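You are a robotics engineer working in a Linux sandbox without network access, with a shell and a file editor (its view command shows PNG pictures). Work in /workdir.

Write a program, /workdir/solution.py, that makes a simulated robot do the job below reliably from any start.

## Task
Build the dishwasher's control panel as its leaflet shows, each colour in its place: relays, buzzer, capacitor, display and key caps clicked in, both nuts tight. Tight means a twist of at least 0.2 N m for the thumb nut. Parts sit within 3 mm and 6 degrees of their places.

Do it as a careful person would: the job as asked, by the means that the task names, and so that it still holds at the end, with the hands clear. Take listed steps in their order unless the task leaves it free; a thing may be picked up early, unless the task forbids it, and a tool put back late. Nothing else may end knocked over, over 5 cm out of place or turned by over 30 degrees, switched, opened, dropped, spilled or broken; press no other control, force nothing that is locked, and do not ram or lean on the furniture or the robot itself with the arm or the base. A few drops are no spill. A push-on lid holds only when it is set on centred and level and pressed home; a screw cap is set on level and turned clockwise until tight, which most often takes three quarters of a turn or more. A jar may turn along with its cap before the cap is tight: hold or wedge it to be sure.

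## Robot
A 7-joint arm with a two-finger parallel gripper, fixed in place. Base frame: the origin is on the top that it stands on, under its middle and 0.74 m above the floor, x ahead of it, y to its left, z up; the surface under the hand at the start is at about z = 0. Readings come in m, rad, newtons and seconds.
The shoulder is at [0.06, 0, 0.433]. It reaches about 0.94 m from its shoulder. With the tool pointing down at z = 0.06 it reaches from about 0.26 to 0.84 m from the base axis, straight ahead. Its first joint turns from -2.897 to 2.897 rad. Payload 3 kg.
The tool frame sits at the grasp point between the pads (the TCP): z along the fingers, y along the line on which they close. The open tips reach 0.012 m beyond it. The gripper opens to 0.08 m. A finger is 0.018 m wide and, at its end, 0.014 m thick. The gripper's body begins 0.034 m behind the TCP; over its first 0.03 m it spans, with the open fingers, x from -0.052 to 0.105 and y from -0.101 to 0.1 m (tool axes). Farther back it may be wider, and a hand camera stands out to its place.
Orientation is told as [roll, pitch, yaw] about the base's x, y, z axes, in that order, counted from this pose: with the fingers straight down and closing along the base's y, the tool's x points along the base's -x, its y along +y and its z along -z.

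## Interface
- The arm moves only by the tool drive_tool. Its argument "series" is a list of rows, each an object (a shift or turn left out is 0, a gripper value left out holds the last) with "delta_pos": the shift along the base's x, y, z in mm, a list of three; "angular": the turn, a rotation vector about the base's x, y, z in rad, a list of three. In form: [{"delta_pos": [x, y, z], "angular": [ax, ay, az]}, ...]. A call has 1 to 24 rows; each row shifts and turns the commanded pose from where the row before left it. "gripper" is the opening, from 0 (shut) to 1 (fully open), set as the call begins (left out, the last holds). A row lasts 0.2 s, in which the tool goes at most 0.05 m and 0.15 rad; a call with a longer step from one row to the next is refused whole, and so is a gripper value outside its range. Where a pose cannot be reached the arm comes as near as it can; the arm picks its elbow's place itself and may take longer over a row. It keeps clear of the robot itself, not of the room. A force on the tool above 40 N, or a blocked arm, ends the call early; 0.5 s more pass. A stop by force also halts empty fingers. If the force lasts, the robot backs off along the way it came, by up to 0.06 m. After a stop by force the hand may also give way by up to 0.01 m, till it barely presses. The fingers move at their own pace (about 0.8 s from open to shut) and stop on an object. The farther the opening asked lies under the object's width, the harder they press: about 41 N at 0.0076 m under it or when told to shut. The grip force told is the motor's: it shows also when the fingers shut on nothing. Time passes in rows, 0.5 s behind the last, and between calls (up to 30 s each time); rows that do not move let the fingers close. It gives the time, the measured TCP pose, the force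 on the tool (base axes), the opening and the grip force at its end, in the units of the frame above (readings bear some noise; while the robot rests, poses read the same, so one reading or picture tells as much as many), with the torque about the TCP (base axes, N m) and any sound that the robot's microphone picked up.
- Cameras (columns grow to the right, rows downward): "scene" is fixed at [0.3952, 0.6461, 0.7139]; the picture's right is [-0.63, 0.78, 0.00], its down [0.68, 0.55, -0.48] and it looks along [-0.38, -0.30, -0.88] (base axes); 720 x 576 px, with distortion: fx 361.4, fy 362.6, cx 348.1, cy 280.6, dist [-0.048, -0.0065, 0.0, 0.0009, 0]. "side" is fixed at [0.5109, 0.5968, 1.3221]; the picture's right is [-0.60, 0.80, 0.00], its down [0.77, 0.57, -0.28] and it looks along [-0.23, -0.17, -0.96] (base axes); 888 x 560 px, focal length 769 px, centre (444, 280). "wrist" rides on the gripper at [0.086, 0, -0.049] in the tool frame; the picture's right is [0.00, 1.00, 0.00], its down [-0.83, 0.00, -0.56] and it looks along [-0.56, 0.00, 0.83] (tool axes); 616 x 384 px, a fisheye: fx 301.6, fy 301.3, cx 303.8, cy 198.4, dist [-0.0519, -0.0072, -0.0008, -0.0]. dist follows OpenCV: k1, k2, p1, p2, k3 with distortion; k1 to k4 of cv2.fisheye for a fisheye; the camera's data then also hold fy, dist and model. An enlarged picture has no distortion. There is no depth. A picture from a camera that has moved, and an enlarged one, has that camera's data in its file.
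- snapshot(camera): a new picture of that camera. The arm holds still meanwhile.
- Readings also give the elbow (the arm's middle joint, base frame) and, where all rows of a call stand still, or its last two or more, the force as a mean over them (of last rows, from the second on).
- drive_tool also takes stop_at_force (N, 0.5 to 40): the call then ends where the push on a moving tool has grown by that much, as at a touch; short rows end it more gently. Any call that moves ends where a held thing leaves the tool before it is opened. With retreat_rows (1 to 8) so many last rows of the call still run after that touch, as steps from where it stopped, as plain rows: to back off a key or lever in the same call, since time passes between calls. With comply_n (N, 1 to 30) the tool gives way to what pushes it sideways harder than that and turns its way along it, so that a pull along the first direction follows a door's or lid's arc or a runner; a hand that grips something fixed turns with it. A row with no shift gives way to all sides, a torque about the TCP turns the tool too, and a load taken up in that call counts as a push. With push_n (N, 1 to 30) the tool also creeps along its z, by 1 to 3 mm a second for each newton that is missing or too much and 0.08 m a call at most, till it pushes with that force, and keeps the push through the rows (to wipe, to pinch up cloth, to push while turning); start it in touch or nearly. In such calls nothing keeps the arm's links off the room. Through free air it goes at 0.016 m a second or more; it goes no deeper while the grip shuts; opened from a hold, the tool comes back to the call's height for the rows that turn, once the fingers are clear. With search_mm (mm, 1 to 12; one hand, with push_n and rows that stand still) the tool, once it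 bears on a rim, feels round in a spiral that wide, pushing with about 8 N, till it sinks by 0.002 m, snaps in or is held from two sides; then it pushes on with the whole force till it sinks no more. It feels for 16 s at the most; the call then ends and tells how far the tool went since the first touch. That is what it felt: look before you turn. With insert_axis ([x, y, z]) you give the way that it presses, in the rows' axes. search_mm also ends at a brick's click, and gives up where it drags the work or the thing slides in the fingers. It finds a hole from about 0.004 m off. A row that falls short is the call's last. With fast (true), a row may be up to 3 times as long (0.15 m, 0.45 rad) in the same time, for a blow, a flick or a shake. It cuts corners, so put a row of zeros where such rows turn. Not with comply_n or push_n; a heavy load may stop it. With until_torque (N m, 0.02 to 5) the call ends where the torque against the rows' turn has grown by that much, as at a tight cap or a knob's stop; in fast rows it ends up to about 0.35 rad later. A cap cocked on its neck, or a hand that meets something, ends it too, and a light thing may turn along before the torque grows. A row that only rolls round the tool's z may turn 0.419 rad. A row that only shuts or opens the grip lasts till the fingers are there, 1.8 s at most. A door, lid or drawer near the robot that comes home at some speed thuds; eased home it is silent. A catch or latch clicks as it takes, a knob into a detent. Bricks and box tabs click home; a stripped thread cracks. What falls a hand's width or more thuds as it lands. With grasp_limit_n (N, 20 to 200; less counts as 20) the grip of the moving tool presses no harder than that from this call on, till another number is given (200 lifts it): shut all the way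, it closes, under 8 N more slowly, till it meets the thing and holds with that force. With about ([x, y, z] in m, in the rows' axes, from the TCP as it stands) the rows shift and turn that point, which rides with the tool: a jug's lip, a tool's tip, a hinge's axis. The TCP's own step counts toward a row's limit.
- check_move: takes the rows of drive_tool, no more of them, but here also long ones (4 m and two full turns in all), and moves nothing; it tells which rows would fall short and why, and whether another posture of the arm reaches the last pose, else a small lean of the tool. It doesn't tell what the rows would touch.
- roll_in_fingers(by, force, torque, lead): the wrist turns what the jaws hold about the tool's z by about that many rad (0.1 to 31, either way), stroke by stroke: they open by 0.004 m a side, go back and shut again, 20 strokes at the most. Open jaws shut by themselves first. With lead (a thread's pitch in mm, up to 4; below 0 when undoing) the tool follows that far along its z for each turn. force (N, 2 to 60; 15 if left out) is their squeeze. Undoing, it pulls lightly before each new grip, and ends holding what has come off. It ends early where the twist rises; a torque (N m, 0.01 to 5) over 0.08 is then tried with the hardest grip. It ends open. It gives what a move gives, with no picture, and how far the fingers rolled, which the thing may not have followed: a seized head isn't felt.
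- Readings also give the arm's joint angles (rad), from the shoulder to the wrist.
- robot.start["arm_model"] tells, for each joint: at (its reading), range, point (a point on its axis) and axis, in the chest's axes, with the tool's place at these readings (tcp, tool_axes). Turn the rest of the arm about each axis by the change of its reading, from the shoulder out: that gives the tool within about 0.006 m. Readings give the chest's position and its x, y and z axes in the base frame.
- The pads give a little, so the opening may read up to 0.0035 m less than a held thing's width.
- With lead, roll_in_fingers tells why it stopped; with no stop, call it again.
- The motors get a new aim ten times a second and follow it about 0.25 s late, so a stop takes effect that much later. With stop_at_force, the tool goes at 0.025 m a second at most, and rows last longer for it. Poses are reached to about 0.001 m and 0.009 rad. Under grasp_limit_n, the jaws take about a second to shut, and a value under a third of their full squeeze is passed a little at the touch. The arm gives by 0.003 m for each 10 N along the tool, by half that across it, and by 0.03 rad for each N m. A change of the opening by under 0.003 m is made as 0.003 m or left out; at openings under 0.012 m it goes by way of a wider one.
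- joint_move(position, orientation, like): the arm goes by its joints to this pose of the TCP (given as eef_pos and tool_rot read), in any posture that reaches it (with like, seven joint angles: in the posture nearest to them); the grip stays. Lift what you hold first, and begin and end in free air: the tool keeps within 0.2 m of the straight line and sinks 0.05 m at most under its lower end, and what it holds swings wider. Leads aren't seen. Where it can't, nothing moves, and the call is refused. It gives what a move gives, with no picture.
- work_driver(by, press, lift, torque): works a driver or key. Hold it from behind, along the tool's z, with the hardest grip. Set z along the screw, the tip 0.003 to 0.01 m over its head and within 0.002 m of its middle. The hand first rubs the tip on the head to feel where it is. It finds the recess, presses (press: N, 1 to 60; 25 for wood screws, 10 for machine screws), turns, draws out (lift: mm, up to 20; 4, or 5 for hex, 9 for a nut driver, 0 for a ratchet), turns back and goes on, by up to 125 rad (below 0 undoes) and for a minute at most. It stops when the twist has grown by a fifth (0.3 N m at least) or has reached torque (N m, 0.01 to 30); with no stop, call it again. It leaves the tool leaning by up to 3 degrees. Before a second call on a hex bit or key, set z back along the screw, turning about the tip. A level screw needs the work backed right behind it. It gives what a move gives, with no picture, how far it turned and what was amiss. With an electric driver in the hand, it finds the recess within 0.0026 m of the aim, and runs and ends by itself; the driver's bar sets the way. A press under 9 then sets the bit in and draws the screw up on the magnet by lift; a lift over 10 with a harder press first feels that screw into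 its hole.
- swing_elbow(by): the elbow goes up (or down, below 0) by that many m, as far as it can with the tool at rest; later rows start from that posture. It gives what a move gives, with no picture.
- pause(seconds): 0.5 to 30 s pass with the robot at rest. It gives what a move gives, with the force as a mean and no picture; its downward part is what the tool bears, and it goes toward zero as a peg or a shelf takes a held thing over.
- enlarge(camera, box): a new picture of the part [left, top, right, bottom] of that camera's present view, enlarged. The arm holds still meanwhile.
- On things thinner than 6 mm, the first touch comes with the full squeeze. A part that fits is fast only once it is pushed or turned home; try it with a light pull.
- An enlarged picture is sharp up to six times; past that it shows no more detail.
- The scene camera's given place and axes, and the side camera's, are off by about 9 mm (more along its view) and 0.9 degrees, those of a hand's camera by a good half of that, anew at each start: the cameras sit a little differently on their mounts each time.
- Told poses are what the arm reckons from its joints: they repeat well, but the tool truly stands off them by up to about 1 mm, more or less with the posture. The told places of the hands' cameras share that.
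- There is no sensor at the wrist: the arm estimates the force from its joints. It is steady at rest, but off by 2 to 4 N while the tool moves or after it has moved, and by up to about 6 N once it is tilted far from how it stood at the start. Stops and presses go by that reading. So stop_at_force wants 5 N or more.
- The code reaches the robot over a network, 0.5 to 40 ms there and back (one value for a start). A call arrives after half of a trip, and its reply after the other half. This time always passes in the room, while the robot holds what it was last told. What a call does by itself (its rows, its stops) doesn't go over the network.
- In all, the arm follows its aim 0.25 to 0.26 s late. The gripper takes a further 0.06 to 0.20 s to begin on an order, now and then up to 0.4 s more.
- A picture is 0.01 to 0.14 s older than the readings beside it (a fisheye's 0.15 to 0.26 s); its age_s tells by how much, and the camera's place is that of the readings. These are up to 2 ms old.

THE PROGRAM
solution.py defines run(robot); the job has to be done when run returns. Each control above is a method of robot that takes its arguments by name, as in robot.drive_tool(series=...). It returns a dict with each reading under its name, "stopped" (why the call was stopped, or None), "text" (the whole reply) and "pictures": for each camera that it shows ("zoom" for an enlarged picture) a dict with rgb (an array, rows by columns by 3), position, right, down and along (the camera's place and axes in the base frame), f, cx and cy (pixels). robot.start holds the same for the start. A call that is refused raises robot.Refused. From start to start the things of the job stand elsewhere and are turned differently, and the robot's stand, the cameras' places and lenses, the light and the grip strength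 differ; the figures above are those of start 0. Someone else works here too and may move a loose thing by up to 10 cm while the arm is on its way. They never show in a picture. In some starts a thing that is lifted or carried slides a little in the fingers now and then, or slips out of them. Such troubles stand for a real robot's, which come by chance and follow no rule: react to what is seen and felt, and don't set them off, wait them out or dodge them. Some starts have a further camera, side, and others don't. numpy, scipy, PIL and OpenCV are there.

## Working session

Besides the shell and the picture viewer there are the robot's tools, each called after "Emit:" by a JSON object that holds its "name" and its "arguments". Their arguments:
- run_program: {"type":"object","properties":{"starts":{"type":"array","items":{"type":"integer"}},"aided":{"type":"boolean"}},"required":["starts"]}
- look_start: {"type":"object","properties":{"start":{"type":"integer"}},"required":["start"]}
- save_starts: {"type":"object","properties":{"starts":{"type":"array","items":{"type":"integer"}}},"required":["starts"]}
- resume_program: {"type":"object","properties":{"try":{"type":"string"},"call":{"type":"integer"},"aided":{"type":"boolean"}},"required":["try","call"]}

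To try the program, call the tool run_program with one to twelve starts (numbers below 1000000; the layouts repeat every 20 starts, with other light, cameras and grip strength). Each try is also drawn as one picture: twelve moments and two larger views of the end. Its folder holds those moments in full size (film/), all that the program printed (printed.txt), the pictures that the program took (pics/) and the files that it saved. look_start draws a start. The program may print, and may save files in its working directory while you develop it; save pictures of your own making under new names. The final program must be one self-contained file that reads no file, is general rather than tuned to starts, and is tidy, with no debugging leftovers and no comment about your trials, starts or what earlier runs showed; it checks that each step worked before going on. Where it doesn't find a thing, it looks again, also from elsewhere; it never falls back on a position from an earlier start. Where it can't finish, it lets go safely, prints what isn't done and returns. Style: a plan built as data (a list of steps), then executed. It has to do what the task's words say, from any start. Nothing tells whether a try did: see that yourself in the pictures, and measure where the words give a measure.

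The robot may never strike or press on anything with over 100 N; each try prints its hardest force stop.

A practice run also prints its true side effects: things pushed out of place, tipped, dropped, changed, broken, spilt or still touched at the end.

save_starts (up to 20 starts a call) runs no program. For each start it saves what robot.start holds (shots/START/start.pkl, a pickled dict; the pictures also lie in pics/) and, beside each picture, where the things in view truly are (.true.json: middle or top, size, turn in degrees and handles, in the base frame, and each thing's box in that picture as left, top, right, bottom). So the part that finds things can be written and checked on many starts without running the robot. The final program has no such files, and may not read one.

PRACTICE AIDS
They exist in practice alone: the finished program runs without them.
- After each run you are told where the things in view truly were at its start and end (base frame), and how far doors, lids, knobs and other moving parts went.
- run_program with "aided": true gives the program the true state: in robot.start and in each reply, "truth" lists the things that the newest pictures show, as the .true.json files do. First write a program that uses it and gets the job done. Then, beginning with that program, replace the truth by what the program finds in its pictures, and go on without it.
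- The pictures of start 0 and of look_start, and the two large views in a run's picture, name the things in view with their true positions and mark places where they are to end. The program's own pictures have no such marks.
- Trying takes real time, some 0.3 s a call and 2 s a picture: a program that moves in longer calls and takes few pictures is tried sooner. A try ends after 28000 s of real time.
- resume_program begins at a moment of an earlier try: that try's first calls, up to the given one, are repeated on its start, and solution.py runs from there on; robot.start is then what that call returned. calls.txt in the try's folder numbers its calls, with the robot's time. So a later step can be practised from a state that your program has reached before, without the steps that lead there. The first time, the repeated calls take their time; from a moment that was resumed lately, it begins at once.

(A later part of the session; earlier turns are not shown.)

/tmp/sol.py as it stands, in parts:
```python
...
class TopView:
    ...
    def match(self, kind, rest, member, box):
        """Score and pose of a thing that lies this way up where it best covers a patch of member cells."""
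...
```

Emit:
{"name": "run_program", "arguments": {"starts": [23,28,33,38,41,46], "aided": true}}

```text
start 23: the program crashed; ended at 343 s after 221 calls; force stops 1, the hardest at 41 N; side effects: none; picture: runs/028_start23/film.png
truly, at the start (base frame, m): circuit board middle [0.276, 0.069, 0.012], turned 156.0 degrees; panel fascia middle [-0.125, -0.333, 0.021], turned -158.0 degrees; black relay middle [0.538, -0.115, 0.011], turned -130.0 degrees; blue relay middle [0.474, 0.068, 0.011], turned -71.0 degrees; orange relay middle [0.531, -0.045, 0.011], turned -5.0 degrees; display module middle [0.301, -0.243, 0.012], turned -91.0 degrees; round buzzer middle [0.554, 0.016, 0.008], turned -166.0 degrees; brown capacitor middle [0.417, -0.021, 0.007], turned -125.0 degrees; red key cap middle [0.321, -0.172, 0.008], turned 44.0 degrees; white key cap middle [0.16, -0.38, 0.008], turned 76.0 degrees; yellow key cap middle [0.091, -0.454, 0.008], turned 144.0 degrees; purple key cap middle [0.091, -0.365, 0.008], turned 179.0 degrees; green key cap middle [0.053, -0.544, 0.008], turned -15.0 degrees; thumb nut middle [0.247, -0.281, 0.008], turned -71.0 degrees; thumb nut middle [-0.047, -0.476, 0.008], turned -99.0 degrees
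truly, at the end (base frame, m): circuit board middle [0.171, -0.172, 0.03], turned -135.0 degrees; panel fascia middle [-0.125, -0.333, 0.021], turned -158.0 degrees; black relay middle [0.252, -0.12, 0.031], turned -135.0 degrees; blue relay middle [0.231, -0.141, 0.031], turned -135.0 degrees; orange relay middle [0.21, -0.163, 0.031], turned 45.0 degrees; display module middle [0.301, -0.243, 0.012], turned -91.0 degrees; round buzzer middle [0.153, -0.219, 0.029], turned -117.0 degrees; brown capacitor middle [0.074, -0.246, 0.027], turned 13.0 degrees; red key cap middle [0.321, -0.172, 0.008], turned 44.0 degrees; white key cap middle [0.16, -0.38, 0.008], turned 76.0 degrees; yellow key cap middle [0.091, -0.454, 0.008], turned 144.0 degrees; purple key cap middle [0.091, -0.365, 0.008], turned 179.0 degrees; green key cap middle [0.053, -0.544, 0.008], turned -15.0 degrees; thumb nut middle [0.247, -0.281, 0.008], turned -71.0 degrees; thumb nut middle [-0.047, -0.476, 0.008], turned -99.0 degrees; panel leaflet middle [0.404, -0.404, 0.133], turned -135.0 degrees
Traceback (most recent call last):
  File "solution.py", line 2104, in run
    part.mounted = attempt(fitter, action, part)
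                   ~~~~~~~^^^^^^^^^^^^^^^^^^^^^^
  File "solution.py", line 1989, in attempt
    action(fitter, *arguments)
    ~~~~~~^^^^^^^^^^^^^^^^^^^^
  File "solution.py", line 1879, in click_in
    self.insert(part)
    ~~~~~~~~~~~^^^^^^
  File "solution.py", line 1866, in insert
    move = self.bring(part, (0.008, 0.004, 0) if is_cap else (0, 0.003), (0.028, 0.022))
  File "solution.py", line 1798, in bring
    self.locate(part)
    ~~~~~~~~~~~^^^^^^
  File "solution.py", line 1596, in locate
    look(*arguments)
    ~~~~^^^^^^^^^^^^
  File "solution.py", line 1581, in search_ledges
    pose = fallen_pose(part, views, spots, self.scene.table_shade)
  File "solution.py", line 954, in fallen_pose
    for play in (0.005, 0.005, 0.002, 0.002) * (found[0] > 0.3):
                ~~~~~~~~~~~~~~~~~~~~~~~~~~~~~^~~~~~~~~~~~~~~~~~
TypeError: can't multiply sequence by non-int of type 'numpy.bool'

start 28: the program crashed; ended at 534 s after 349 calls; force stops 0; side effects: none; picture: runs/028_start28/film.png
truly, at the start (base frame, m): circuit board middle [0.274, 0.129, 0.012], turned -11.0 degrees; panel fascia middle [-0.137, -0.333, 0.021], turned -146.0 degrees; black relay middle [0.385, -0.173, 0.011], turned 128.0 degrees; blue relay middle [0.438, -0.042, 0.011], turned -81.0 degrees; orange relay middle [0.485, 0.046, 0.011], turned -171.0 degrees; display module middle [0.259, -0.241, 0.012], turned 37.0 degrees; round buzzer middle [0.329, -0.184, 0.008], turned 178.0 degrees; brown capacitor middle [0.407, -0.078, 0.007], turned -168.0 degrees; red key cap middle [-0.051, -0.515, 0.008], turned 168.0 degrees; white key cap middle [0.179, -0.308, 0.008], turned -160.0 degrees; yellow key cap middle [0.034, -0.383, 0.008], turned -133.0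 degrees; purple key cap middle [0.24, -0.355, 0.008], turned -152.0 degrees; green key cap middle [0.115, -0.508, 0.008], turned -108.0 degrees; thumb nut middle [0.19, -0.573, 0.008], turned 1.0 degrees; thumb nut middle [0.129, -0.346, 0.008], turned 60.0 degrees
truly, at the end (base frame, m): circuit board middle [0.172, -0.171, 0.03], turned -135.0 degrees; panel fascia middle [-0.137, -0.333, 0.021], turned -146.0 degrees; black relay middle [0.253, -0.12, 0.031], turned -135.0 degrees; blue relay middle [0.232, -0.141, 0.031], turned -135.0 degrees; orange relay middle [0.21, -0.162, 0.031], turned 45.0 degrees; display module middle [0.218, -0.165, 0.053], turned -136.0 degrees; round buzzer middle [0.154, -0.219, 0.029], turned 178.0 degrees; brown capacitor middle [0.128, -0.245, 0.031], turned 151.0 degrees; red key cap middle [-0.051, -0.515, 0.008], turned 168.0 degrees; white key cap middle [0.179, -0.308, 0.008], turned -160.0 degrees; yellow key cap middle [0.034, -0.383, 0.008], turned -133.0 degrees; purple key cap middle [0.24, -0.355, 0.008], turned -152.0 degrees; green key cap middle [0.115, -0.508, 0.008], turned -108.0 degrees; thumb nut middle [0.19, -0.573, 0.008], turned 1.0 degrees; thumb nut middle [0.129, -0.346, 0.008], turned 60.0 degrees; panel leaflet middle [0.404, -0.404, 0.133], turned -135.0 degrees
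Traceback (most recent call last):
  File "solution.py", line 2104, in run
    part.mounted = attempt(fitter, action, part)
                   ~~~~~~~^^^^^^^^^^^^^^^^^^^^^^
  File "solution.py", line 1989, in attempt
    action(fitter, *arguments)
    ~~~~~~^^^^^^^^^^^^^^^^^^^^
  File "solution.py", line 1879, in click_in
    self.insert(part)
    ~~~~~~~~~~~^^^^^^
  File "solution.py", line 1866, in insert
    move = self.bring(part, (0.008, 0.004, 0) if is_cap else (0, 0.003), (0.028, 0.022))
  File "solution.py", line 1798, in bring
    self.locate(part)
    ~~~~~~~~~~~^^^^^^
  File "solution.py", line 1596, in locate
    look(*arguments)
    ~~~~^^^^^^^^^^^^
  File "solution.py", line 1581, in search_ledges
    pose = fallen_pose(part, views, spots, self.scene.table_shade)
  File "solution.py", line 954, in fallen_pose
    for play in (0.005, 0.005, 0.002, 0.002) * (found[0] > 0.3):
                ~~~~~~~~~~~~~~~~~~~~~~~~~~~~~^~~~~~~~~~~~~~~~~~
TypeError: can't multiply sequence by non-int of type 'numpy.bool'

start 33: the program crashed; ended at 180 s after 110 calls; force stops 0; side effects: none; picture: runs/028_start33/film.png
truly, at the start (base frame, m): circuit board middle [0.407, 0.114, 0.012], turned -136.0 degrees; panel fascia middle [-0.12, -0.308, 0.021], turned -145.0 degrees; black relay middle [0.599, -0.132, 0.011], turned 46.0 degrees; blue relay middle [0.274, -0.028, 0.011], turned -150.0 degrees; orange relay middle [0.271, -0.309, 0.011], turned -127.0 degrees; display module middle [0.46, -0.135, 0.012], turned 64.0 degrees; round buzzer middle [0.372, -0.099, 0.008], turned 133.0 degrees; brown capacitor middle [0.562, -0.081, 0.007], turned -8.0 degrees; red key cap middle [-0.046, -0.586, 0.008], turned -51.0 degrees; white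 key cap middle [0.124, -0.364, 0.008], turned 134.0 degrees; yellow key cap middle [0.192, -0.366, 0.008], turned -114.0 degrees; purple key cap middle [0.358, -0.241, 0.008], turned 166.0 degrees; green key cap middle [0.143, -0.481, 0.008], turned 126.0 degrees; thumb nut middle [0.262, -0.221, 0.008], turned -132.0 degrees; thumb nut middle [0.17, -0.544, 0.008], turned 142.0 degrees
truly, at the end (base frame, m): circuit board middle [0.173, -0.172, 0.03], turned -135.0 degrees; panel fascia middle [-0.12, -0.308, 0.021], turned -145.0 degrees; black relay middle [0.247, -0.138, 0.036], turned 47.0 degrees; blue relay middle [0.274, -0.028, 0.011], turned -150.0 degrees; orange relay middle [0.271, -0.309, 0.011], turned -127.0 degrees; display module middle [0.46, -0.135, 0.012], turned 64.0 degrees; round buzzer middle [0.372, -0.099, 0.008], turned 133.0 degrees; brown capacitor middle [0.562, -0.081, 0.007], turned -8.0 degrees; red key cap middle [-0.046, -0.586, 0.008], turned -51.0 degrees; white key cap middle [0.124, -0.364, 0.008], turned 134.0 degrees; yellow key cap middle [0.192, -0.366, 0.008], turned -114.0 degrees; purple key cap middle [0.358, -0.241, 0.008], turned 166.0 degrees; green key cap middle [0.143, -0.481, 0.008], turned 126.0 degrees; thumb nut middle [0.262, -0.221, 0.008], turned -132.0 degrees; thumb nut middle [0.17, -0.544, 0.008], turned 142.0 degrees; panel leaflet middle [0.409, -0.406, 0.133], turned -135.0 degrees
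Traceback (most recent call last):
  File "solution.py", line 2104, in run
    part.mounted = attempt(fitter, action, part)
                   ~~~~~~~^^^^^^^^^^^^^^^^^^^^^^
  File "solution.py", line 1989, in attempt
    action(fitter, *arguments)
    ~~~~~~^^^^^^^^^^^^^^^^^^^^
  File "solution.py", line 1879, in click_in
    self.insert(part)
    ~~~~~~~~~~~^^^^^^
  File "solution.py", line 1866, in insert
    move = self.bring(part, (0.008, 0.004, 0) if is_cap else (0, 0.003), (0.028, 0.022))
  File "solution.py", line 1798, in bring
    self.locate(part)
    ~~~~~~~~~~~^^^^^^
  File "solution.py", line 1596, in locate
    look(*arguments)
    ~~~~^^^^^^^^^^^^
  File "solution.py", line 1581, in search_ledges
    pose = fallen_pose(part, views, spots, self.scene.table_shade)
  File "solution.py", line 954, in fallen_pose
    for play in (0.005, 0.005, 0.002, 0.002) * (found[0] > 0.3):
                ~~~~~~~~~~~~~~~~~~~~~~~~~~~~~^~~~~~~~~~~~~~~~~~
TypeError: can't multiply sequence by non-int of type 'numpy.bool'

start 38: the program crashed; ended at 212 s after 137 calls; force stops 1, the hardest at 45 N; side effects: none; picture: runs/028_start38/film.png
truly, at the start (base frame, m): circuit board middle [0.247, 0.072, 0.012], turned -29.0 degrees; panel fascia middle [-0.098, -0.3, 0.021], turned -118.0 degrees; black relay middle [0.301, -0.261, 0.011], turned -177.0 degrees; blue relay middle [0.501, -0.036, 0.011], turned -123.0 degrees; orange relay middle [0.272, -0.216, 0.011], turned 49.0 degrees; display module middle [0.51, 0.027, 0.012], turned -52.0 degrees; round buzzer middle [0.438, 0.132, 0.008], turned -150.0 degrees; brown capacitor middle [0.45, -0.142, 0.007], turned -124.0 degrees; red key cap middle [0.039, -0.533, 0.008], turned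 92.0 degrees; white key cap middle [0.034, -0.411, 0.008], turned -163.0 degrees; yellow key cap middle [0.15, -0.334, 0.008], turned -139.0 degrees; purple key cap middle [0.189, -0.388, 0.008], turned 90.0 degrees; green key cap middle [0.004, -0.456, 0.008], turned -50.0 degrees; thumb nut middle [0.195, -0.577, 0.008], turned 38.0 degrees; thumb nut middle [0.21, -0.311, 0.008], turned -145.0 degrees; panel leaflet middle [0.404, -0.404, 0.133], turned -135.0 degrees
truly, at the end (base frame, m): circuit board middle [0.171, -0.172, 0.03], turned -135.0 degrees; panel fascia middle [-0.098, -0.3, 0.021], turned -118.0 degrees; black relay middle [0.252, -0.12, 0.031], turned 45.0 degrees; blue relay middle [0.44, -0.214, 0.013], turned -49.0 degrees; orange relay middle [0.272, -0.216, 0.011], turned 49.0 degrees; display module middle [0.51, 0.027, 0.012], turned -52.0 degrees; round buzzer middle [0.438, 0.132, 0.008], turned -150.0 degrees; brown capacitor middle [0.45, -0.142, 0.007], turned -124.0 degrees; red key cap middle [0.039, -0.533, 0.008], turned 92.0 degrees; white key cap middle [0.034, -0.411, 0.008], turned -163.0 degrees; yellow key cap middle [0.15, -0.334, 0.008], turned -139.0 degrees; purple key cap middle [0.189, -0.388, 0.008], turned 90.0 degrees; green key cap middle [0.004, -0.456, 0.008], turned -50.0 degrees; thumb nut middle [0.195, -0.577, 0.008], turned 38.0 degrees; thumb nut middle [0.21, -0.311, 0.008], turned -145.0 degrees; panel leaflet middle [0.404, -0.404, 0.133], turned -135.0 degrees
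Traceback (most recent call last):
  File "solution.py", line 2104, in run
    part.mounted = attempt(fitter, action, part)
                   ~~~~~~~^^^^^^^^^^^^^^^^^^^^^^
  File "solution.py", line 1989, in attempt
    action(fitter, *arguments)
    ~~~~~~^^^^^^^^^^^^^^^^^^^^
  File "solution.py", line 1879, in click_in
    self.insert(part)
    ~~~~~~~~~~~^^^^^^
  File "solution.py", line 1866, in insert
    move = self.bring(part, (0.008, 0.004, 0) if is_cap else (0, 0.003), (0.028, 0.022))
  File "solution.py", line 1798, in bring
    self.locate(part)
    ~~~~~~~~~~~^^^^^^
  File "solution.py", line 1596, in locate
    look(*arguments)
    ~~~~^^^^^^^^^^^^
  File "solution.py", line 1581, in search_ledges
    pose = fallen_pose(part, views, spots, self.scene.table_shade)
  File "solution.py", line 954, in fallen_pose
    for play in (0.005, 0.005, 0.002, 0.002) * (found[0] > 0.3):
                ~~~~~~~~~~~~~~~~~~~~~~~~~~~~~^~~~~~~~~~~~~~~~~~
TypeError: can't multiply sequence by non-int of type 'numpy.bool'

start 41: the program crashed; ended at 930 s after 524 calls; force stops 3, the hardest at 95 N; side effects: none; picture: runs/028_start41/film.png
truly, at the start (base frame, m): circuit board middle [0.362, 0.1, 0.012], turned -124.0 degrees; panel fascia middle [-0.1, -0.325, 0.021], turned -150.0 degrees; black relay middle [0.296, -0.231, 0.011], turned -56.0 degrees; blue relay middle [0.52, -0.204, 0.011], turned 98.0 degrees; orange relay middle [0.384, -0.161, 0.011], turned -108.0 degrees; display module middle [0.241, -0.334, 0.012], turned -35.0 degrees; round buzzer middle [0.487, 0.069, 0.008], turned 44.0 degrees; brown capacitor middle [0.516, -0.015, 0.007], turned 138.0 degrees; red key cap middle [0.084, -0.359, 0.008], turned 152.0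 degrees; white key cap middle [0.173, -0.378, 0.008], turned -124.0 degrees; yellow key cap middle [0.421, -0.092, 0.008], turned -76.0 degrees; purple key cap middle [0.099, -0.419, 0.008], turned -53.0 degrees; green key cap middle [0.122, -0.519, 0.008], turned -24.0 degrees; thumb nut middle [0.006, -0.473, 0.008], turned 15.0 degrees; thumb nut middle [-0.03, -0.52, 0.008], turned -20.0 degrees; panel leaflet middle [0.37, -0.416, 0.133], turned -135.0 degrees
truly, at the end (base frame, m): circuit board middle [0.171, -0.172, 0.03], turned -135.0 degrees; panel fascia middle [0.173, -0.172, 0.045], turned -135.0 degrees; black relay middle [0.252, -0.12, 0.031], turned -135.0 degrees; orange relay middle [0.21, -0.163, 0.031], turned -135.0 degrees; display module middle [0.206, -0.105, 0.033], turned -135.0 degrees; red key cap middle [0.084, -0.359, 0.008], turned 152.0 degrees; white key cap middle [0.173, -0.378, 0.008], turned -124.0 degrees; yellow key cap middle [0.421, -0.092, 0.008], turned -76.0 degrees; purple key cap middle [0.099, -0.419, 0.008], turned -53.0 degrees; green key cap middle [0.122, -0.519, 0.008], turned -24.0 degrees; thumb nut middle [0.115, -0.253, 0.058], turned -120.0 degrees; thumb nut middle [0.252, -0.086, 0.058], turned -150.0 degrees; panel leaflet middle [0.371, -0.416, 0.133], turned -135.0 degrees
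Traceback (most recent call last):
  File "solution.py", line 2104, in run
    part.mounted = attempt(fitter, action, part)
                   ~~~~~~~^^^^^^^^^^^^^^^^^^^^^^
  File "solution.py", line 1989, in attempt
    action(fitter, *arguments)
    ~~~~~~^^^^^^^^^^^^^^^^^^^^
  File "solution.py", line 1922, in screw_on
    move = self.bring(part, (0.006,), (0.028, 0.02))
  File "solution.py", line 1798, in bring
    self.locate(part)
    ~~~~~~~~~~~^^^^^^
  File "solution.py", line 1596, in locate
    look(*arguments)
    ~~~~^^^^^^^^^^^^
  File "solution.py", line 1581, in search_ledges
    pose = fallen_pose(part, views, spots, self.scene.table_shade)
  File "solution.py", line 954, in fallen_pose
    for play in (0.005, 0.005, 0.002, 0.002) * (found[0] > 0.3):
                ~~~~~~~~~~~~~~~~~~~~~~~~~~~~~^~~~~~~~~~~~~~~~~~
TypeError: can't multiply sequence by non-int of type 'numpy.bool'

start 46: the program crashed; ended at 115 s after 81 calls; force stops 0; side effects: none; picture: runs/028_start46/film.png
truly, at the start (base frame, m): circuit board middle [0.046, 0.674, 0.012], turned 23.0 degrees; panel fascia middle [0.247, -0.007, 0.021], turned -74.0 degrees; black relay middle [0.495, 0.604, 0.011], turned 3.0 degrees; blue relay middle [0.36, 0.617, 0.011], turned -7.0 degrees; orange relay middle [0.213, 0.559, 0.011], turned 166.0 degrees; display module middle [0.068, 0.435, 0.012], turned 134.0 degrees; round buzzer middle [0.471, 0.695, 0.008], turned -62.0 degrees; brown capacitor middle [0.419, 0.557, 0.007], turned 174.0 degrees; red key cap middle [0.327, 0.369, 0.008], turned 29.0 degrees; white key cap middle [0.449, -0.023, 0.008], turned 45.0 degrees; yellow key cap middle [0.349, 0.228, 0.008], turned 32.0 degrees; purple key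 cap middle [0.435, 0.117, 0.008], turned 96.0 degrees; green key cap middle [0.374, 0.362, 0.008], turned 6.0 degrees; thumb nut middle [0.411, 0.184, 0.008], turned -168.0 degrees; thumb nut middle [0.363, 0.445, 0.008], turned -124.0 degrees
truly, at the end (base frame, m): circuit board middle [0.243, 0.35, 0.03], turned -90.0 degrees; panel fascia middle [0.247, -0.007, 0.021], turned -74.0 degrees; black relay middle [0.242, 0.426, 0.036], turned 90.0 degrees; blue relay middle [0.36, 0.617, 0.011], turned -7.0 degrees; orange relay middle [0.213, 0.559, 0.011], turned 166.0 degrees; display module middle [0.068, 0.435, 0.012], turned 134.0 degrees; round buzzer middle [0.471, 0.695, 0.008], turned -62.0 degrees; brown capacitor middle [0.419, 0.557, 0.007], turned 174.0 degrees; red key cap middle [0.327, 0.369, 0.008], turned 29.0 degrees; white key cap middle [0.449, -0.023, 0.008], turned 45.0 degrees; yellow key cap middle [0.349, 0.228, 0.008], turned 32.0 degrees; purple key cap middle [0.435, 0.117, 0.008], turned 96.0 degrees; green key cap middle [0.374, 0.362, 0.008], turned 6.0 degrees; thumb nut middle [0.411, 0.184, 0.008], turned -168.0 degrees; thumb nut middle [0.363, 0.445, 0.008], turned -124.0 degrees; panel leaflet middle [0.572, 0.35, 0.133], turned -90.0 degrees
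Traceback (most recent call last):
  File "solution.py", line 2104, in run
    part.mounted = attempt(fitter, action, part)
                   ~~~~~~~^^^^^^^^^^^^^^^^^^^^^^
  File "solution.py", line 1989, in attempt
    action(fitter, *arguments)
    ~~~~~~^^^^^^^^^^^^^^^^^^^^
  File "solution.py", line 1879, in click_in
    self.insert(part)
    ~~~~~~~~~~~^^^^^^
  File "solution.py", line 1866, in insert
    move = self.bring(part, (0.008, 0.004, 0) if is_cap else (0, 0.003), (0.028, 0.022))
  File "solution.py", line 1798, in bring
    self.locate(part)
    ~~~~~~~~~~~^^^^^^
  File "solution.py", line 1596, in locate
    look(*arguments)
    ~~~~^^^^^^^^^^^^
  File "solution.py", line 1581, in search_ledges
    pose = fallen_pose(part, views, spots, self.scene.table_shade)
  File "solution.py", line 954, in fallen_pose
    for play in (0.005, 0.005, 0.002, 0.002) * (found[0] > 0.3):
                ~~~~~~~~~~~~~~~~~~~~~~~~~~~~~^~~~~~~~~~~~~~~~~~
TypeError: can't multiply sequence by non-int of type 'numpy.bool'
```

```bash
cd /workdir && grep -n "STOP\|TROUBLE\|DROP\|HEARD" runs/028_start*/log.txt | sed 's/runs\/028_start//; s/log.txt//' | cut -c1-200
```

```text
23/:1:c0  DROPS {'left nut', 'capacitor', 'white key cap'} set()
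23/:45:c103  STOP drive_tool stopped in row 13: the force on the tool passed its limit at 41 N (the readings  [1.9 0.1 2.1]
23/:83:c204  DROPPING capacitor seat [57.9 16.6 81.6]
23/:84:c207  TROUBLE the capacitor slipped out of the fingers (test) 258s
28/:1:c0  DROPS {'display', 'red key cap', 'right nut'} {'circuit board'}
28/:18:c35  DROPPING circuit board lift [-284.9 -139.7   34.6]
28/:19:c38  TROUBLE the circuit board slipped out of the fingers (test) 75s
28/:128:c328  DROPPING display seat [-36.7  11.4  80.2]
28/:129:c331  TROUBLE the display slipped out of the fingers (test) 380s
33/:1:c0  DROPS {'white key cap', 'black relay', 'right nut'} set()
33/:18:c39  STOP joint_move the held thing left the tool; the commanded pose is now the measured one [-0.8  0.9 -0.7]
33/:19:c39  TROUBLE the circuit board slipped out of the fingers 76s
33/:33:c91  DROPPING black relay seat [-76.   24.5  81.9]
33/:34:c94  TROUBLE the black relay slipped out of the fingers (test) 151s
38/:1:c0  DROPS {'blue relay', 'purple key cap', 'right nut'} {'circuit board'}
38/:18:c35  DROPPING circuit board lift [-226.2 -119.6   35.8]
38/:19:c38  TROUBLE the circuit board slipped out of the fingers (test) 81s
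38/:38:c97  STOP drive_tool stopped in row 12: the force on the tool passed its limit at 45 N (the readings  [-0.5  0.9  2.6]
38/:45:c116  DROPPING blue relay seat [-101.5   44.7   82.7]
38/:46:c119  TROUBLE the blue relay slipped out of the fingers (test) 173s
41/:1:c0  DROPS {'display', 'yellow key cap', 'right nut'} set()
41/:111:c270  DROPPING display seat [-46.6  -0.4  81.1]
41/:112:c273  TROUBLE the display slipped out of the fingers (test) 363s
41/:131:c320  STOP drive_tool stopped in row 3: the force on the tool passed its limit at 40 N (the readings a [ 1.8 -1.2  2.7]
41/:134:c322  STOP drive_tool stopped in row 3: the force on the tool passed its limit at 95 N (the readings a [ 2.  -1.5 -3. ]
41/:137:c330  STOP drive_tool stopped in row 11: the force on the tool passed its limit at 45 N (the readings  [ 0.2  0.1 -0.4]
41/:188:c500  DROPPING right nut seat [ 97.3  15.5 111.8]
41/:189:c503  TROUBLE the right nut slipped out of the fingers (test) 701s
46/:1:c0  DROPS {'red key cap', 'left nut', 'black relay'} {'fascia'}
46/:28:c66  DROPPING black relay seat [-77.6   0.8  82. ]
46/:29:c69  TROUBLE the black relay slipped out of the fingers (test) 102s
```

```bash
cd /workdir && grep -n -i "force" runs/028_start41/calls.txt | grep -v "stop_at_force" | head -10 | cut -c1-250; head -3 runs/028_start41/calls.txt | cut -c1-300; cat runs/028_start41/printed.txt | head -20 | cut -c1-200
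```

```text
1 2.6 s joint_move
2 3.6 s pause
3 3.7 s snapshot
Traceback (most recent call last):
  File "solution.py", line 2104, in run
    part.mounted = attempt(fitter, action, part)
                   ~~~~~~~^^^^^^^^^^^^^^^^^^^^^^
  File "solution.py", line 1989, in attempt
    action(fitter, *arguments)
    ~~~~~~^^^^^^^^^^^^^^^^^^^^
  File "solution.py", line 1922, in screw_on
    move = self.bring(part, (0.006,), (0.028, 0.02))
  File "solution.py", line 1798, in bring
    self.locate(part)
    ~~~~~~~~~~~^^^^^^
  File "solution.py", line 1596, in locate
    look(*arguments)
    ~~~~^^^^^^^^^^^^
  File "solution.py", line 1581, in search_ledges
```

```bash
cd /workdir && sed -n 108,150p runs/028_start41/log.txt | grep -v "  grasp" | sed -E 's/ +/ /g' | cut -c1-260; sed -n 312,332p runs/028_start41/calls.txt | tr '\n' ';'; echo; sed -n 40,48p runs/028_start23/log.txt | sed -E 's/ +/ /g'| cut -c1-230;  sed -n 34,41p runs/028_start38/log.txt | sed -E 's/ +/ /g'| cut -c1-230
```

```text
c251 set down display [ 0.4 -0. -0.3]mm [-0. 0. -0.]deg 0
c258 #21 refit display 0.9914 [-2. -2.1 -0.1]mm [-0. -0. -0.4]deg
c262 grip display 0.0493 0.05 [-0.4 -0. -0.2]mm [-0.1 -0.1 0.1]deg
c270 DROPPING display seat [-46.6 -0.4 81.1]
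c273 TROUBLE the display slipped out of the fingers (test) 363s
c277 #22 sight display 0.8805 [189.3 -25.2 12. ] [-0. 0. 1.]
c284 #23 refit display 0.9796 [-2.5 0.3 0.2]mm [ 0. -0. -0.2]deg
c288 grip display 0.0493 0.05 [-0.1 -0.1 0.4]mm [ 0.1 0.2 -0. ]deg
c290 REFUSED 1 [-0.344, 0.497, 0.466, 2.662, 2.616, -0.443, 0.518] [-0.109, 0.539, 0.251, 2.541, 1.3, 0.023, -1.285]
c291 REFUSED 1 [-0.215, 0.51, 0.354, 2.625, 1.881, -0.201, -0.291] [-0.045, 0.546, 0.195, 2.523, 0.933, 0.144, -1.69]
c296 #24 in hand display 0.8987 [-0.1 0.5 -0.2]mm [-0. 0. 0.]deg
c297 set down display stopped in row 18: t [0.2 0.3 0.4]mm [-0. 0.1 0.1]deg 0
c305 #25 refit display 0.9883 [ 3.2 -0.2 -0.1]mm [ 0. -0. 0.]deg
c309 grip display 0.0493 0.05 [-0.1 0.4 0.2]mm [ 0.1 -0.1 0.1]deg
c311 REFUSED 1 [0.026, 0.422, -0.178, 2.662, 1.426, -0.145, 0.042] [-0.1, 0.27, -0.395, 2.688, 2.808, -0.215, 0.07]
c317 #26 in hand display 0.7957 [0.1 0.2 0.6]mm [ 0. 0. -0.]deg
c319 lower display 0 stopped in row 15: t [-0.1 -0.4 4.3]mm [ 0. -0. -0.1]deg [-0.8 -0.4 0.1]
c320 STOP drive_tool stopped in row 3: the force on the tool passed its limit at 40 N (the readings a [ 1.8 -1.2 2.7]
c320 feel the force on the tool passed its limit at [ 1.8 -1.2 2.7]
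c321 lower display 0 [-0.4 2.3 0.3]mm [-0.7 -0.5 3.8]deg [1.7 0.1 4.3]
c322 STOP drive_tool stopped in row 3: the force on the tool passed its limit at 95 N (the readings a [ 2. -1.5 -3. ]
c322 feel the force on the tool passed its limit at [ 2. -1.5 -3. ]
c322 down [-3.2 4. 0.1]mm [-0.8 0. 4.5]deg
c330 STOP drive_tool stopped in row 11: the force on the tool passed its limit at 45 N (the readings [ 0.2 0.1 -0.4]
c330 press stopped in row 11: the force on the tool passed its limit at [ 0.2 -0.3 0.5]mm [ 0.1 -0. 0. ]deg [ 0.2 0.1 -0.4]
c332 clicked display True [('display module', [0.206, -0.105, 0.033], -135.0, 0)]
c332 RESULT display True
c339 #27 refit fascia 0.4863 [-1.7 -0.2 -0.8]mm [ 0. -0. 0.4]deg
c343 grip fascia 0.0157 0.015 [0.3 0.2 0.2]mm [ 0. 0.2 -0.1]deg
c350 #28 in hand fascia 0.4754 [ 0. -0. -0.2]mm [-0.1 0. 0. ]deg
c353 low [-0.3 -0.2 18.1]mm [ 0.2 -0.2 0.2]deg
c354 lower fascia 0.003 [-0.4 0.4 2.5]mm [ 0.1 -0.1 0.1]deg [ 1.5 -0.8 -0.6]
c358 #29 seated fascia 0.613 [ 0.2 0. -0.4]mm [-0.5 -0.5 -0.1]deg
c358 RESULT fascia True
312 510.8 s joint_move;313 512.5 s joint_move;314 514.2 s joint_move;315 514.2 s check_move;316 515.3 s pause;317 515.3 s enlarge;318 516.4 s drive_tool;319 519.9 s drive_tool;320 536.3 s drive_tool;321 537.1 s drive_tool;322 544.5 s drive_tool;323 545.8 s drive_tool;324 547.3 s drive_tool;325 548.6 s drive_tool;326 549.6 s joint_move;327 551.2 s joint_move;328 551.3 s check_move;329 553.6 s drive_tool;330 556.1 s drive_tool;331 557.7 s drive_tool;332 557.7 s snapshot;
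c93 grasp 0 0.9336 [0. 0.8 0.1]mm [-0. -0. -0.]deg
c93 grasp 0.1 0.9688 [-0.1 0.8 0.1]mm [-0. 0. -0.]deg
c93 grasp 0.2 0.9721 [-0.6 0.8 0.4]mm [-0. 1.9 -0. ]deg
c93 #9 in hand blue relay 0.9336 [0. 0.8 0.1]mm [-0. -0. -0.]deg
c95 lower blue relay 0.003 [ 0.3 -0.3 2.8]mm [0.2 0.2 0.1]deg [ 1.1 -0.2 1.1]
c103 STOP drive_tool stopped in row 13: the force on the tool passed its limit at 41 N (the readings [1.9 0.1 2.1]
c103 press stopped in row 13: the force on the tool passed its limit at [ 0.6 -0.4 0.3]mm [-0. 0.2 -0. ]deg [1.9 0.1 2.1]
c105 clicked blue relay True [('blue relay', [0.232, -0.142, 0.031], -135.0, 0)]
c105 RESULT blue relay True
c87 grasp 0.1 0.8203 [-0.7 0.5 -0.1]mm [-0. -0. 0.]deg
c87 grasp 0.2 0.8641 [-1.3 0.5 0.4]mm [-0. -1.5 0. ]deg
c87 #6 in hand black relay 0.7335 [-0.1 0.5 -0.5]mm [-0. 0. 0.]deg
c89 lower black relay 0.003 [0.4 0.4 2.8]mm [-0. -0.2 0.1]deg [-1. 0. 0.9]
c97 STOP drive_tool stopped in row 12: the force on the tool passed its limit at 45 N (the readings [-0.5 0.9 2.6]
c97 press stopped in row 12: the force on the tool passed its limit at [ 0.8 -0.1 0.2]mm [ 0.2 -0. -0.2]deg [-0.5 0.9 2.6]
c99 clicked black relay True [('black relay', [0.252, -0.12, 0.031], 45.0, 0)]
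c99 RESULT black relay True
```

```bash
cd /workdir && grep -h " feel " runs/02*/log.txt | sed -E 's/^c[0-9]+ +//; s/\[.*//' | sort | uniq -c | sort -rn; echo; grep -h " lower " runs/02[2-8]*/log.txt | sed -E 's/^c[0-9]+ +lower //; s/ +/ /g' | python3 -c "
import sys,re,collections
d=collections.defaultdict(list)
for l in sys.stdin:
    m=re.match(r'(.*?) (0|0\.\d+) (stopped[^\[]*)?\[(.*?)\]mm',l)
    if not m: continue
    n=m.group(1); n=n.split()[-1]
    d[n,m.group(2),bool(m.group(3))].append(float(m.group(4).split()[2]))
for k in sorted(d): print(k,len(d[k]),sorted(d[k]))
"; grep -h " down " runs/02[2-8]*/log.txt | grep -v "set down" | sed -E 's/ +/ /g' | head -30 | cut -c1-70 | paste - - 
```

```text
    123 feel it sank and bears again, or is held from t 
      7 feel  
      2 feel the force on the tool passed its limit at  

('board', '0', False) 1 [1.1]
('board', '0.003', False) 9 [2.1, 2.3, 2.5, 2.5, 2.5, 2.6, 2.7, 2.8, 2.8]
('buzzer', '0', False) 2 [0.2, 0.4]
('buzzer', '0', True) 3 [1.3, 4.2, 4.5]
('buzzer', '0.003', False) 11 [1.1, 1.2, 1.4, 1.4, 1.5, 1.8, 1.8, 2.0, 2.1, 2.2, 4.2]
('buzzer', '0.003', True) 9 [1.1, 4.1, 4.5, 4.7, 4.7, 4.8, 4.9, 4.9, 5.3]
('cap', '0.008', False) 71 [6.3, 6.5, 6.5, 6.6, 6.6, 6.7, 6.7, 6.7, 6.7, 6.7, 6.7, 6.7, 6.7, 6.8, 6.8, 6.8, 6.8, 6.9, 6.9, 6.9, 6.9, 6.9, 7.0, 7.0, 7.0, 7.0, 7.0, 7.1, 7.1, 7.1, 7.2, 7.2, 7.2, 7.2, 7.2, 7.3, 7.3, 7.3, 7.3, 7.3, 7.4, 7.4, 7.5, 7.5, 7.5, 7.5, 7.5, 7.6, 7.6, 7.6, 7.6, 7.6, 7.6, 7.6, 7.7, 7.7, 7.8, 7.8, 7.9, 7.9, 7.9, 8.0, 8.0, 8.0, 8.0, 8.1, 8.1, 8.4, 8.5, 9.1, 10.2]
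('cap', '0.008', True) 43 [9.6, 14.6, 15.2, 15.4, 15.7, 16.2, 16.2, 16.3, 16.3, 16.3, 16.4, 16.4, 16.4, 16.4, 16.4, 16.5, 16.5, 16.6, 16.6, 16.6, 16.6, 16.6, 16.6, 16.7, 16.7, 16.7, 16.7, 16.8, 16.9, 16.9, 16.9, 17.0, 17.1, 17.1, 17.1, 17.2, 17.2, 17.3, 17.4, 17.5, 18.2, 18.6, 19.3]
('capacitor', '0', True) 1 [3.0]
('capacitor', '0.003', False) 14 [1.9, 2.1, 2.1, 2.2, 2.3, 2.4, 2.5, 2.7, 2.8, 4.1, 4.2, 4.2, 4.2, 4.3]
('capacitor', '0.003', True) 8 [3.4, 3.9, 4.2, 4.6, 7.1, 7.7, 8.9, 9.3]
('display', '0', False) 6 [-1.7, -0.2, 0.2, 0.3, 1.0, 1.0]
('display', '0', True) 11 [1.2, 1.5, 1.5, 4.2, 4.3, 4.4, 4.9, 5.2, 5.2, 5.6, 6.6]
('fascia', '0', False) 2 [-0.3, -0.0]
('fascia', '0', True) 2 [3.3, 8.1]
('fascia', '0.003', False) 2 [2.5, 3.7]
('nut', '0.003', True) 34 [8.2, 8.3, 8.4, 8.4, 8.4, 8.4, 8.4, 8.5, 8.6, 8.7, 8.8, 8.8, 8.8, 9.1, 9.2, 9.2, 9.3, 9.4, 9.6, 9.6, 9.7, 13.4, 13.6, 13.8, 13.9, 14.2, 14.2, 14.5, 14.5, 14.5, 14.6, 14.7, 15.0, 15.1]
('relay', '0', False) 2 [0.5, 1.0]
('relay', '0', True) 11 [0.6, 0.8, 1.3, 1.3, 1.7, 1.8, 1.8, 3.1, 4.1, 4.8, 6.4]
('relay', '0.003', False) 26 [1.5, 1.8, 1.8, 2.0, 2.1, 2.2, 2.2, 2.2, 2.3, 2.3, 2.3, 2.3, 2.5, 2.6, 2.6, 2.6, 2.7, 2.7, 2.8, 2.8, 2.8, 2.8, 3.0, 3.0, 3.3, 3.8]
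('relay', '0.003', True) 4 [5.5, 5.6, 5.7, 5.9]
c73 down [0.6 1.5 1.5]mm [0.4 0. 0.6]deg	c98 down [ 0.4 -1.6 -0.1]mm [0.5 0.3 0.5]deg
c120 down [ 0.8 -1.1 1.1]mm [ 0.7 0.2 -0.7]deg	c224 down [-0.5 -1.7 -0.3]mm [ 0.7 0.2 -0.1]deg
c68 down [ 0. -0.9 0.4]mm [ 0.2 -0.2 -0.2]deg	c111 down [ 1.5 -0.9 -1.2]mm [-0.4 1.3 0.3]deg
c177 down [-0.1 -0.1 0.2]mm [ 0. 0.1 -0.1]deg	c199 down [ 0. 0.2 -0.1]mm [-0.1 0.1 0.1]deg
c224 down [-0.3 -3.1 -0.5]mm [-0.6 0.3 0.3]deg	c295 down [0.5 1.4 1.9]mm [-0.7 -0.5 0.1]deg
c358 down [-0.3 1.1 -0.2]mm [ 1.5 1. -0.3]deg	c72 down [-0.1 0.4 0. ]mm [-0.5 -0.6 -0.1]deg
c95 down [ 0.9 -0.3 -0.2]mm [ 1. -0.2 0. ]deg	c118 down [ 0.7 -0.5 -0.2]mm [ 0.9 -0. 0.6]deg
c142 down [ 0.8 -2. -1.4]mm [-0.3 -0.1 -0.3]deg	c205 down [ 1.9 0.6 -0.4]mm [0.1 0.7 0.1]deg
c747 TROUBLE the white key cap met something on its way down 1245s	c68 down [ 0.3 -0.5 0.4]mm [ 0. 0.2 -0.1]deg
c90 down [-0.3 0.4 0.2]mm [-0. 0.1 0.1]deg	c112 down [-0.4 -1.6 0.3]mm [ 0.9 0. -0.8]deg
c134 down [-0.4 2.3 -0.3]mm [-0.1 -0.6 0.2]deg	c283 down [-2.7 -1.5 -0. ]mm [ 0.9 -0.1 -0.1]deg
c902 TROUBLE the green key cap met something on its way down 1618s	c948 TROUBLE the arm cannot go down there 1867s
c973 TROUBLE the arm cannot go down there 1905s	c148 down [-0.6 -0.9 0. ]mm [ 0.9 -0.5 -0.3]deg
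c249 down [-0.4 -0.1 -0.4]mm [-0.1 0. 0.1]deg	c115 down [-1.6 -0.2 0.2]mm [-0.1 -0.1 0.2]deg
c140 down [-0.6 0.5 -0.3]mm [-0.8 -0. 0.6]deg	c316 down [-3.7 0.8 -4.8]mm [ 0.1 1.3 -0.1]deg
```

```bash
cd /workdir && cat > solution.py <<'E'
import cv2,numpy as np
def run(robot):
    def show(tag,r):
        print(tag,r['stopped'],r['eef_pos'],r['tool_rot'],r['ft_force'],r['finger_gap'],r['time_s'])
        p=robot.enlarge(camera='wrist',box=[180,130,430,380]); cv2.imwrite(tag+'.png',p['pictures']['zoom']['rgb'][:,:,::-1])
        print([ (t['name'],t['centre'],t['yaw'],t.get('tilt')) for t in p['truth'] if 'display' in t['name']])
    show('a',robot.pause(seconds=0.5))
    z=[{'delta_pos':[0,0,0]}]*3
    show('b',robot.drive_tool(series=z,push_n=10,search_mm=3,insert_axis=[0,0,-1]))
E
```

```text
(no output)
```

Emit:
{"name": "resume_program", "arguments": {"try": "028_start41", "call": 319, "aided": true}}

```text
start 41: the program ran to its end; ended at 521 s after 4 calls; force stops 1, the hardest at 40 N; side effects: none; picture: runs/029_start41/film.png
truly, at the start (base frame, m): circuit board middle [0.362, 0.1, 0.012], turned -124.0 degrees; panel fascia middle [-0.1, -0.325, 0.021], turned -150.0 degrees; black relay middle [0.296, -0.231, 0.011], turned -56.0 degrees; blue relay middle [0.52, -0.204, 0.011], turned 98.0 degrees; orange relay middle [0.384, -0.161, 0.011], turned -108.0 degrees; display module middle [0.241, -0.334, 0.012], turned -35.0 degrees; round buzzer middle [0.487, 0.069, 0.008], turned 44.0 degrees; brown capacitor middle [0.516, -0.015, 0.007], turned 138.0 degrees; red key cap middle [0.084, -0.359, 0.008], turned 152.0 degrees; white key cap middle [0.173, -0.378, 0.008], turned -124.0 degrees; yellow key cap middle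 [0.421, -0.092, 0.008], turned -76.0 degrees; purple key cap middle [0.099, -0.419, 0.008], turned -53.0 degrees; green key cap middle [0.122, -0.519, 0.008], turned -24.0 degrees; thumb nut middle [0.006, -0.473, 0.008], turned 15.0 degrees; thumb nut middle [-0.03, -0.52, 0.008], turned -20.0 degrees; panel leaflet middle [0.37, -0.416, 0.133], turned -135.0 degrees
truly, at the end (base frame, m): circuit board middle [0.171, -0.172, 0.03], turned -135.0 degrees; panel fascia middle [-0.1, -0.325, 0.021], turned -150.0 degrees; black relay middle [0.252, -0.12, 0.031], turned -135.0 degrees; blue relay middle [0.231, -0.142, 0.031], turned -135.0 degrees; orange relay middle [0.21, -0.163, 0.031], turned -135.0 degrees; display module middle [0.167, -0.114, 0.037], turned 144.0 degrees; round buzzer middle [0.154, -0.22, 0.029], turned -108.0 degrees; brown capacitor middle [0.128, -0.246, 0.031], turned 126.0 degrees; red key cap middle [0.084, -0.359, 0.008], turned 152.0 degrees; white key cap middle [0.173, -0.378, 0.008], turned -124.0 degrees; yellow key cap middle [0.421, -0.092, 0.008], turned -76.0 degrees; purple key cap middle [0.099, -0.419, 0.008], turned -53.0 degrees; green key cap middle [0.122, -0.519, 0.008], turned -24.0 degrees; thumb nut middle [0.006, -0.473, 0.008], turned 15.0 degrees; thumb nut middle [-0.03, -0.52, 0.008], turned -20.0 degrees; panel leaflet middle [0.37, -0.416, 0.133], turned -135.0 degrees
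a None [0.2079, -0.1066, 0.0617] [0.0, -0.002, 2.358] [0.8, 0.8, 1.5] 0.0 515.7
[('display module', [0.175, -0.121, 0.037], 163.0, 177)]
b stopped in row 3: the force on the tool passed its limit at 40 N (the readings are from after the stop); the commanded pose is now the measured one [0.2073, -0.1059, 0.037] [0.005, -0.002, 2.358] [0.7, 0.9, 0.3] 0.0 520.6
[('display module', [0.167, -0.114, 0.037], 144.0, 174)]
```

```bash
cd /workdir && cat > solution.py <<'E'
import cv2,numpy as np
def run(robot):
    r=robot.pause(seconds=0.5); home=np.array(r['eef_pos']); z=[{'delta_pos':[0,0,0]}]*3
    def go(p):
        r=robot.pause(seconds=0.5); d=(np.array(p)-r['eef_pos'])*1000
        r=robot.drive_tool(series=[{'delta_pos':[0,0,d[2]/4]}]*4+[{'delta_pos':[d[0],d[1],0]}]) if d[2]>0 else robot.drive_tool(series=[{'delta_pos':(d/8).tolist()}]*8,stop_at_force=8)
        return r
    for k in (dict(),dict(stop_at_force=20),dict(stop_at_force=14),dict(comply_n=10),dict(push_n=30),dict(push_n=30,stop_at_force=20)):
        go(home); r=go(home-[0,0,0.027]); t=r['time_s']; p=np.array(r['eef_pos'])
        try:
            r=robot.drive_tool(**{**dict(series=z,push_n=10,search_mm=3,insert_axis=[0,0,-1]),**k})
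            print(k,r['stopped'],np.round((r['eef_pos']-p)*1000,1),r['tool_rot'],r['ft_force'],round(r['time_s']-t,1))
        except robot.Refused as e: print(k,'REFUSED',e)
    go(home)
E
```

```text
(no output)
```

Emit:
{"name": "resume_program", "arguments": {"try": "028_start41", "call": 319}}

```text
start 41: the program ran to its end; ended at 580 s after 33 calls; force stops 1, the hardest at 40 N; side effects: none; picture: runs/030_start41/film.png
truly, at the start (base frame, m): circuit board middle [0.362, 0.1, 0.012], turned -124.0 degrees; panel fascia middle [-0.1, -0.325, 0.021], turned -150.0 degrees; black relay middle [0.296, -0.231, 0.011], turned -56.0 degrees; blue relay middle [0.52, -0.204, 0.011], turned 98.0 degrees; orange relay middle [0.384, -0.161, 0.011], turned -108.0 degrees; display module middle [0.241, -0.334, 0.012], turned -35.0 degrees; round buzzer middle [0.487, 0.069, 0.008], turned 44.0 degrees; brown capacitor middle [0.516, -0.015, 0.007], turned 138.0 degrees; red key cap middle [0.084, -0.359, 0.008], turned 152.0 degrees; white key cap middle [0.173, -0.378, 0.008], turned -124.0 degrees; yellow key cap middle [0.421, -0.092, 0.008], turned -76.0 degrees; purple key cap middle [0.099, -0.419, 0.008], turned -53.0 degrees; green key cap middle [0.122, -0.519, 0.008], turned -24.0 degrees; thumb nut middle [0.006, -0.473, 0.008], turned 15.0 degrees; thumb nut middle [-0.03, -0.52, 0.008], turned -20.0 degrees; panel leaflet middle [0.37, -0.416, 0.133], turned -135.0 degrees
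truly, at the end (base frame, m): circuit board middle [0.172, -0.172, 0.03], turned -135.0 degrees; panel fascia middle [-0.1, -0.325, 0.021], turned -150.0 degrees; black relay middle [0.253, -0.121, 0.031], turned -135.0 degrees; blue relay middle [0.232, -0.142, 0.031], turned -135.0 degrees; orange relay middle [0.211, -0.163, 0.031], turned -135.0 degrees; display module middle [0.106, -0.101, 0.012], turned -25.0 degrees; round buzzer middle [0.154, -0.22, 0.029], turned -108.0 degrees; brown capacitor middle [0.128, -0.246, 0.031], turned 125.0 degrees; red key cap middle [0.084, -0.359, 0.008], turned 152.0 degrees; white key cap middle [0.173, -0.378, 0.008], turned -124.0 degrees; yellow key cap middle [0.421, -0.092, 0.008], turned -76.0 degrees; purple key cap middle [0.099, -0.419, 0.008], turned -53.0 degrees; green key cap middle [0.122, -0.519, 0.008], turned -24.0 degrees; thumb nut middle [0.006, -0.473, 0.008], turned 15.0 degrees; thumb nut middle [-0.03, -0.52, 0.008], turned -20.0 degrees; panel leaflet middle [0.37, -0.416, 0.133], turned -135.0 degrees
{} stopped in row 3: it sank and bears again, or is held from two sides; the commanded pose is now the measured one [-6.   2.7 -7.1] [0.009, 0.0, 2.358] [1.7, -2.1, 2.2] 9.9
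{'stop_at_force': 20} stopped in row 3: the force on the tool changed by as much as was asked; the commanded pose now lies on the row's line, as far along as the tool got [ 0.9 -0.9  0.1] [0.009, 0.0, 2.358] [0.5, -0.4, 1.2] 2.2
{'stop_at_force': 14} stopped in row 3: the force on the tool changed by as much as was asked; the commanded pose now lies on the row's line, as far along as the tool got [-0.7  0.8 -2.5] [0.009, -0.002, 2.358] [1.4, -0.5, 0.0] 1.8
{'comply_n': 10} stopped in row 3: it sank and bears again, or is held from two sides; the commanded pose is now the measured one [-2.4 -0.1 -4.7] [0.009, 0.0, 2.358] [0.3, 0.3, 1.5] 3.8
{'push_n': 30} stopped in row 3: it sank and bears again, or is held from two sides; the commanded pose is now the measured one [-2.6  0.9 -4.6] [0.009, 0.0, 2.36] [1.6, 1.2, 0.1] 3.9
{'push_n': 30, 'stop_at_force': 20} stopped in row 3: the force on the tool changed by as much as was asked; the commanded pose now lies on the row's line, as far along as the tool got [ 1.6  0.  -2.2] [0.009, -0.005, 2.361] [0.7, 2.5, -0.6] 4.4
```

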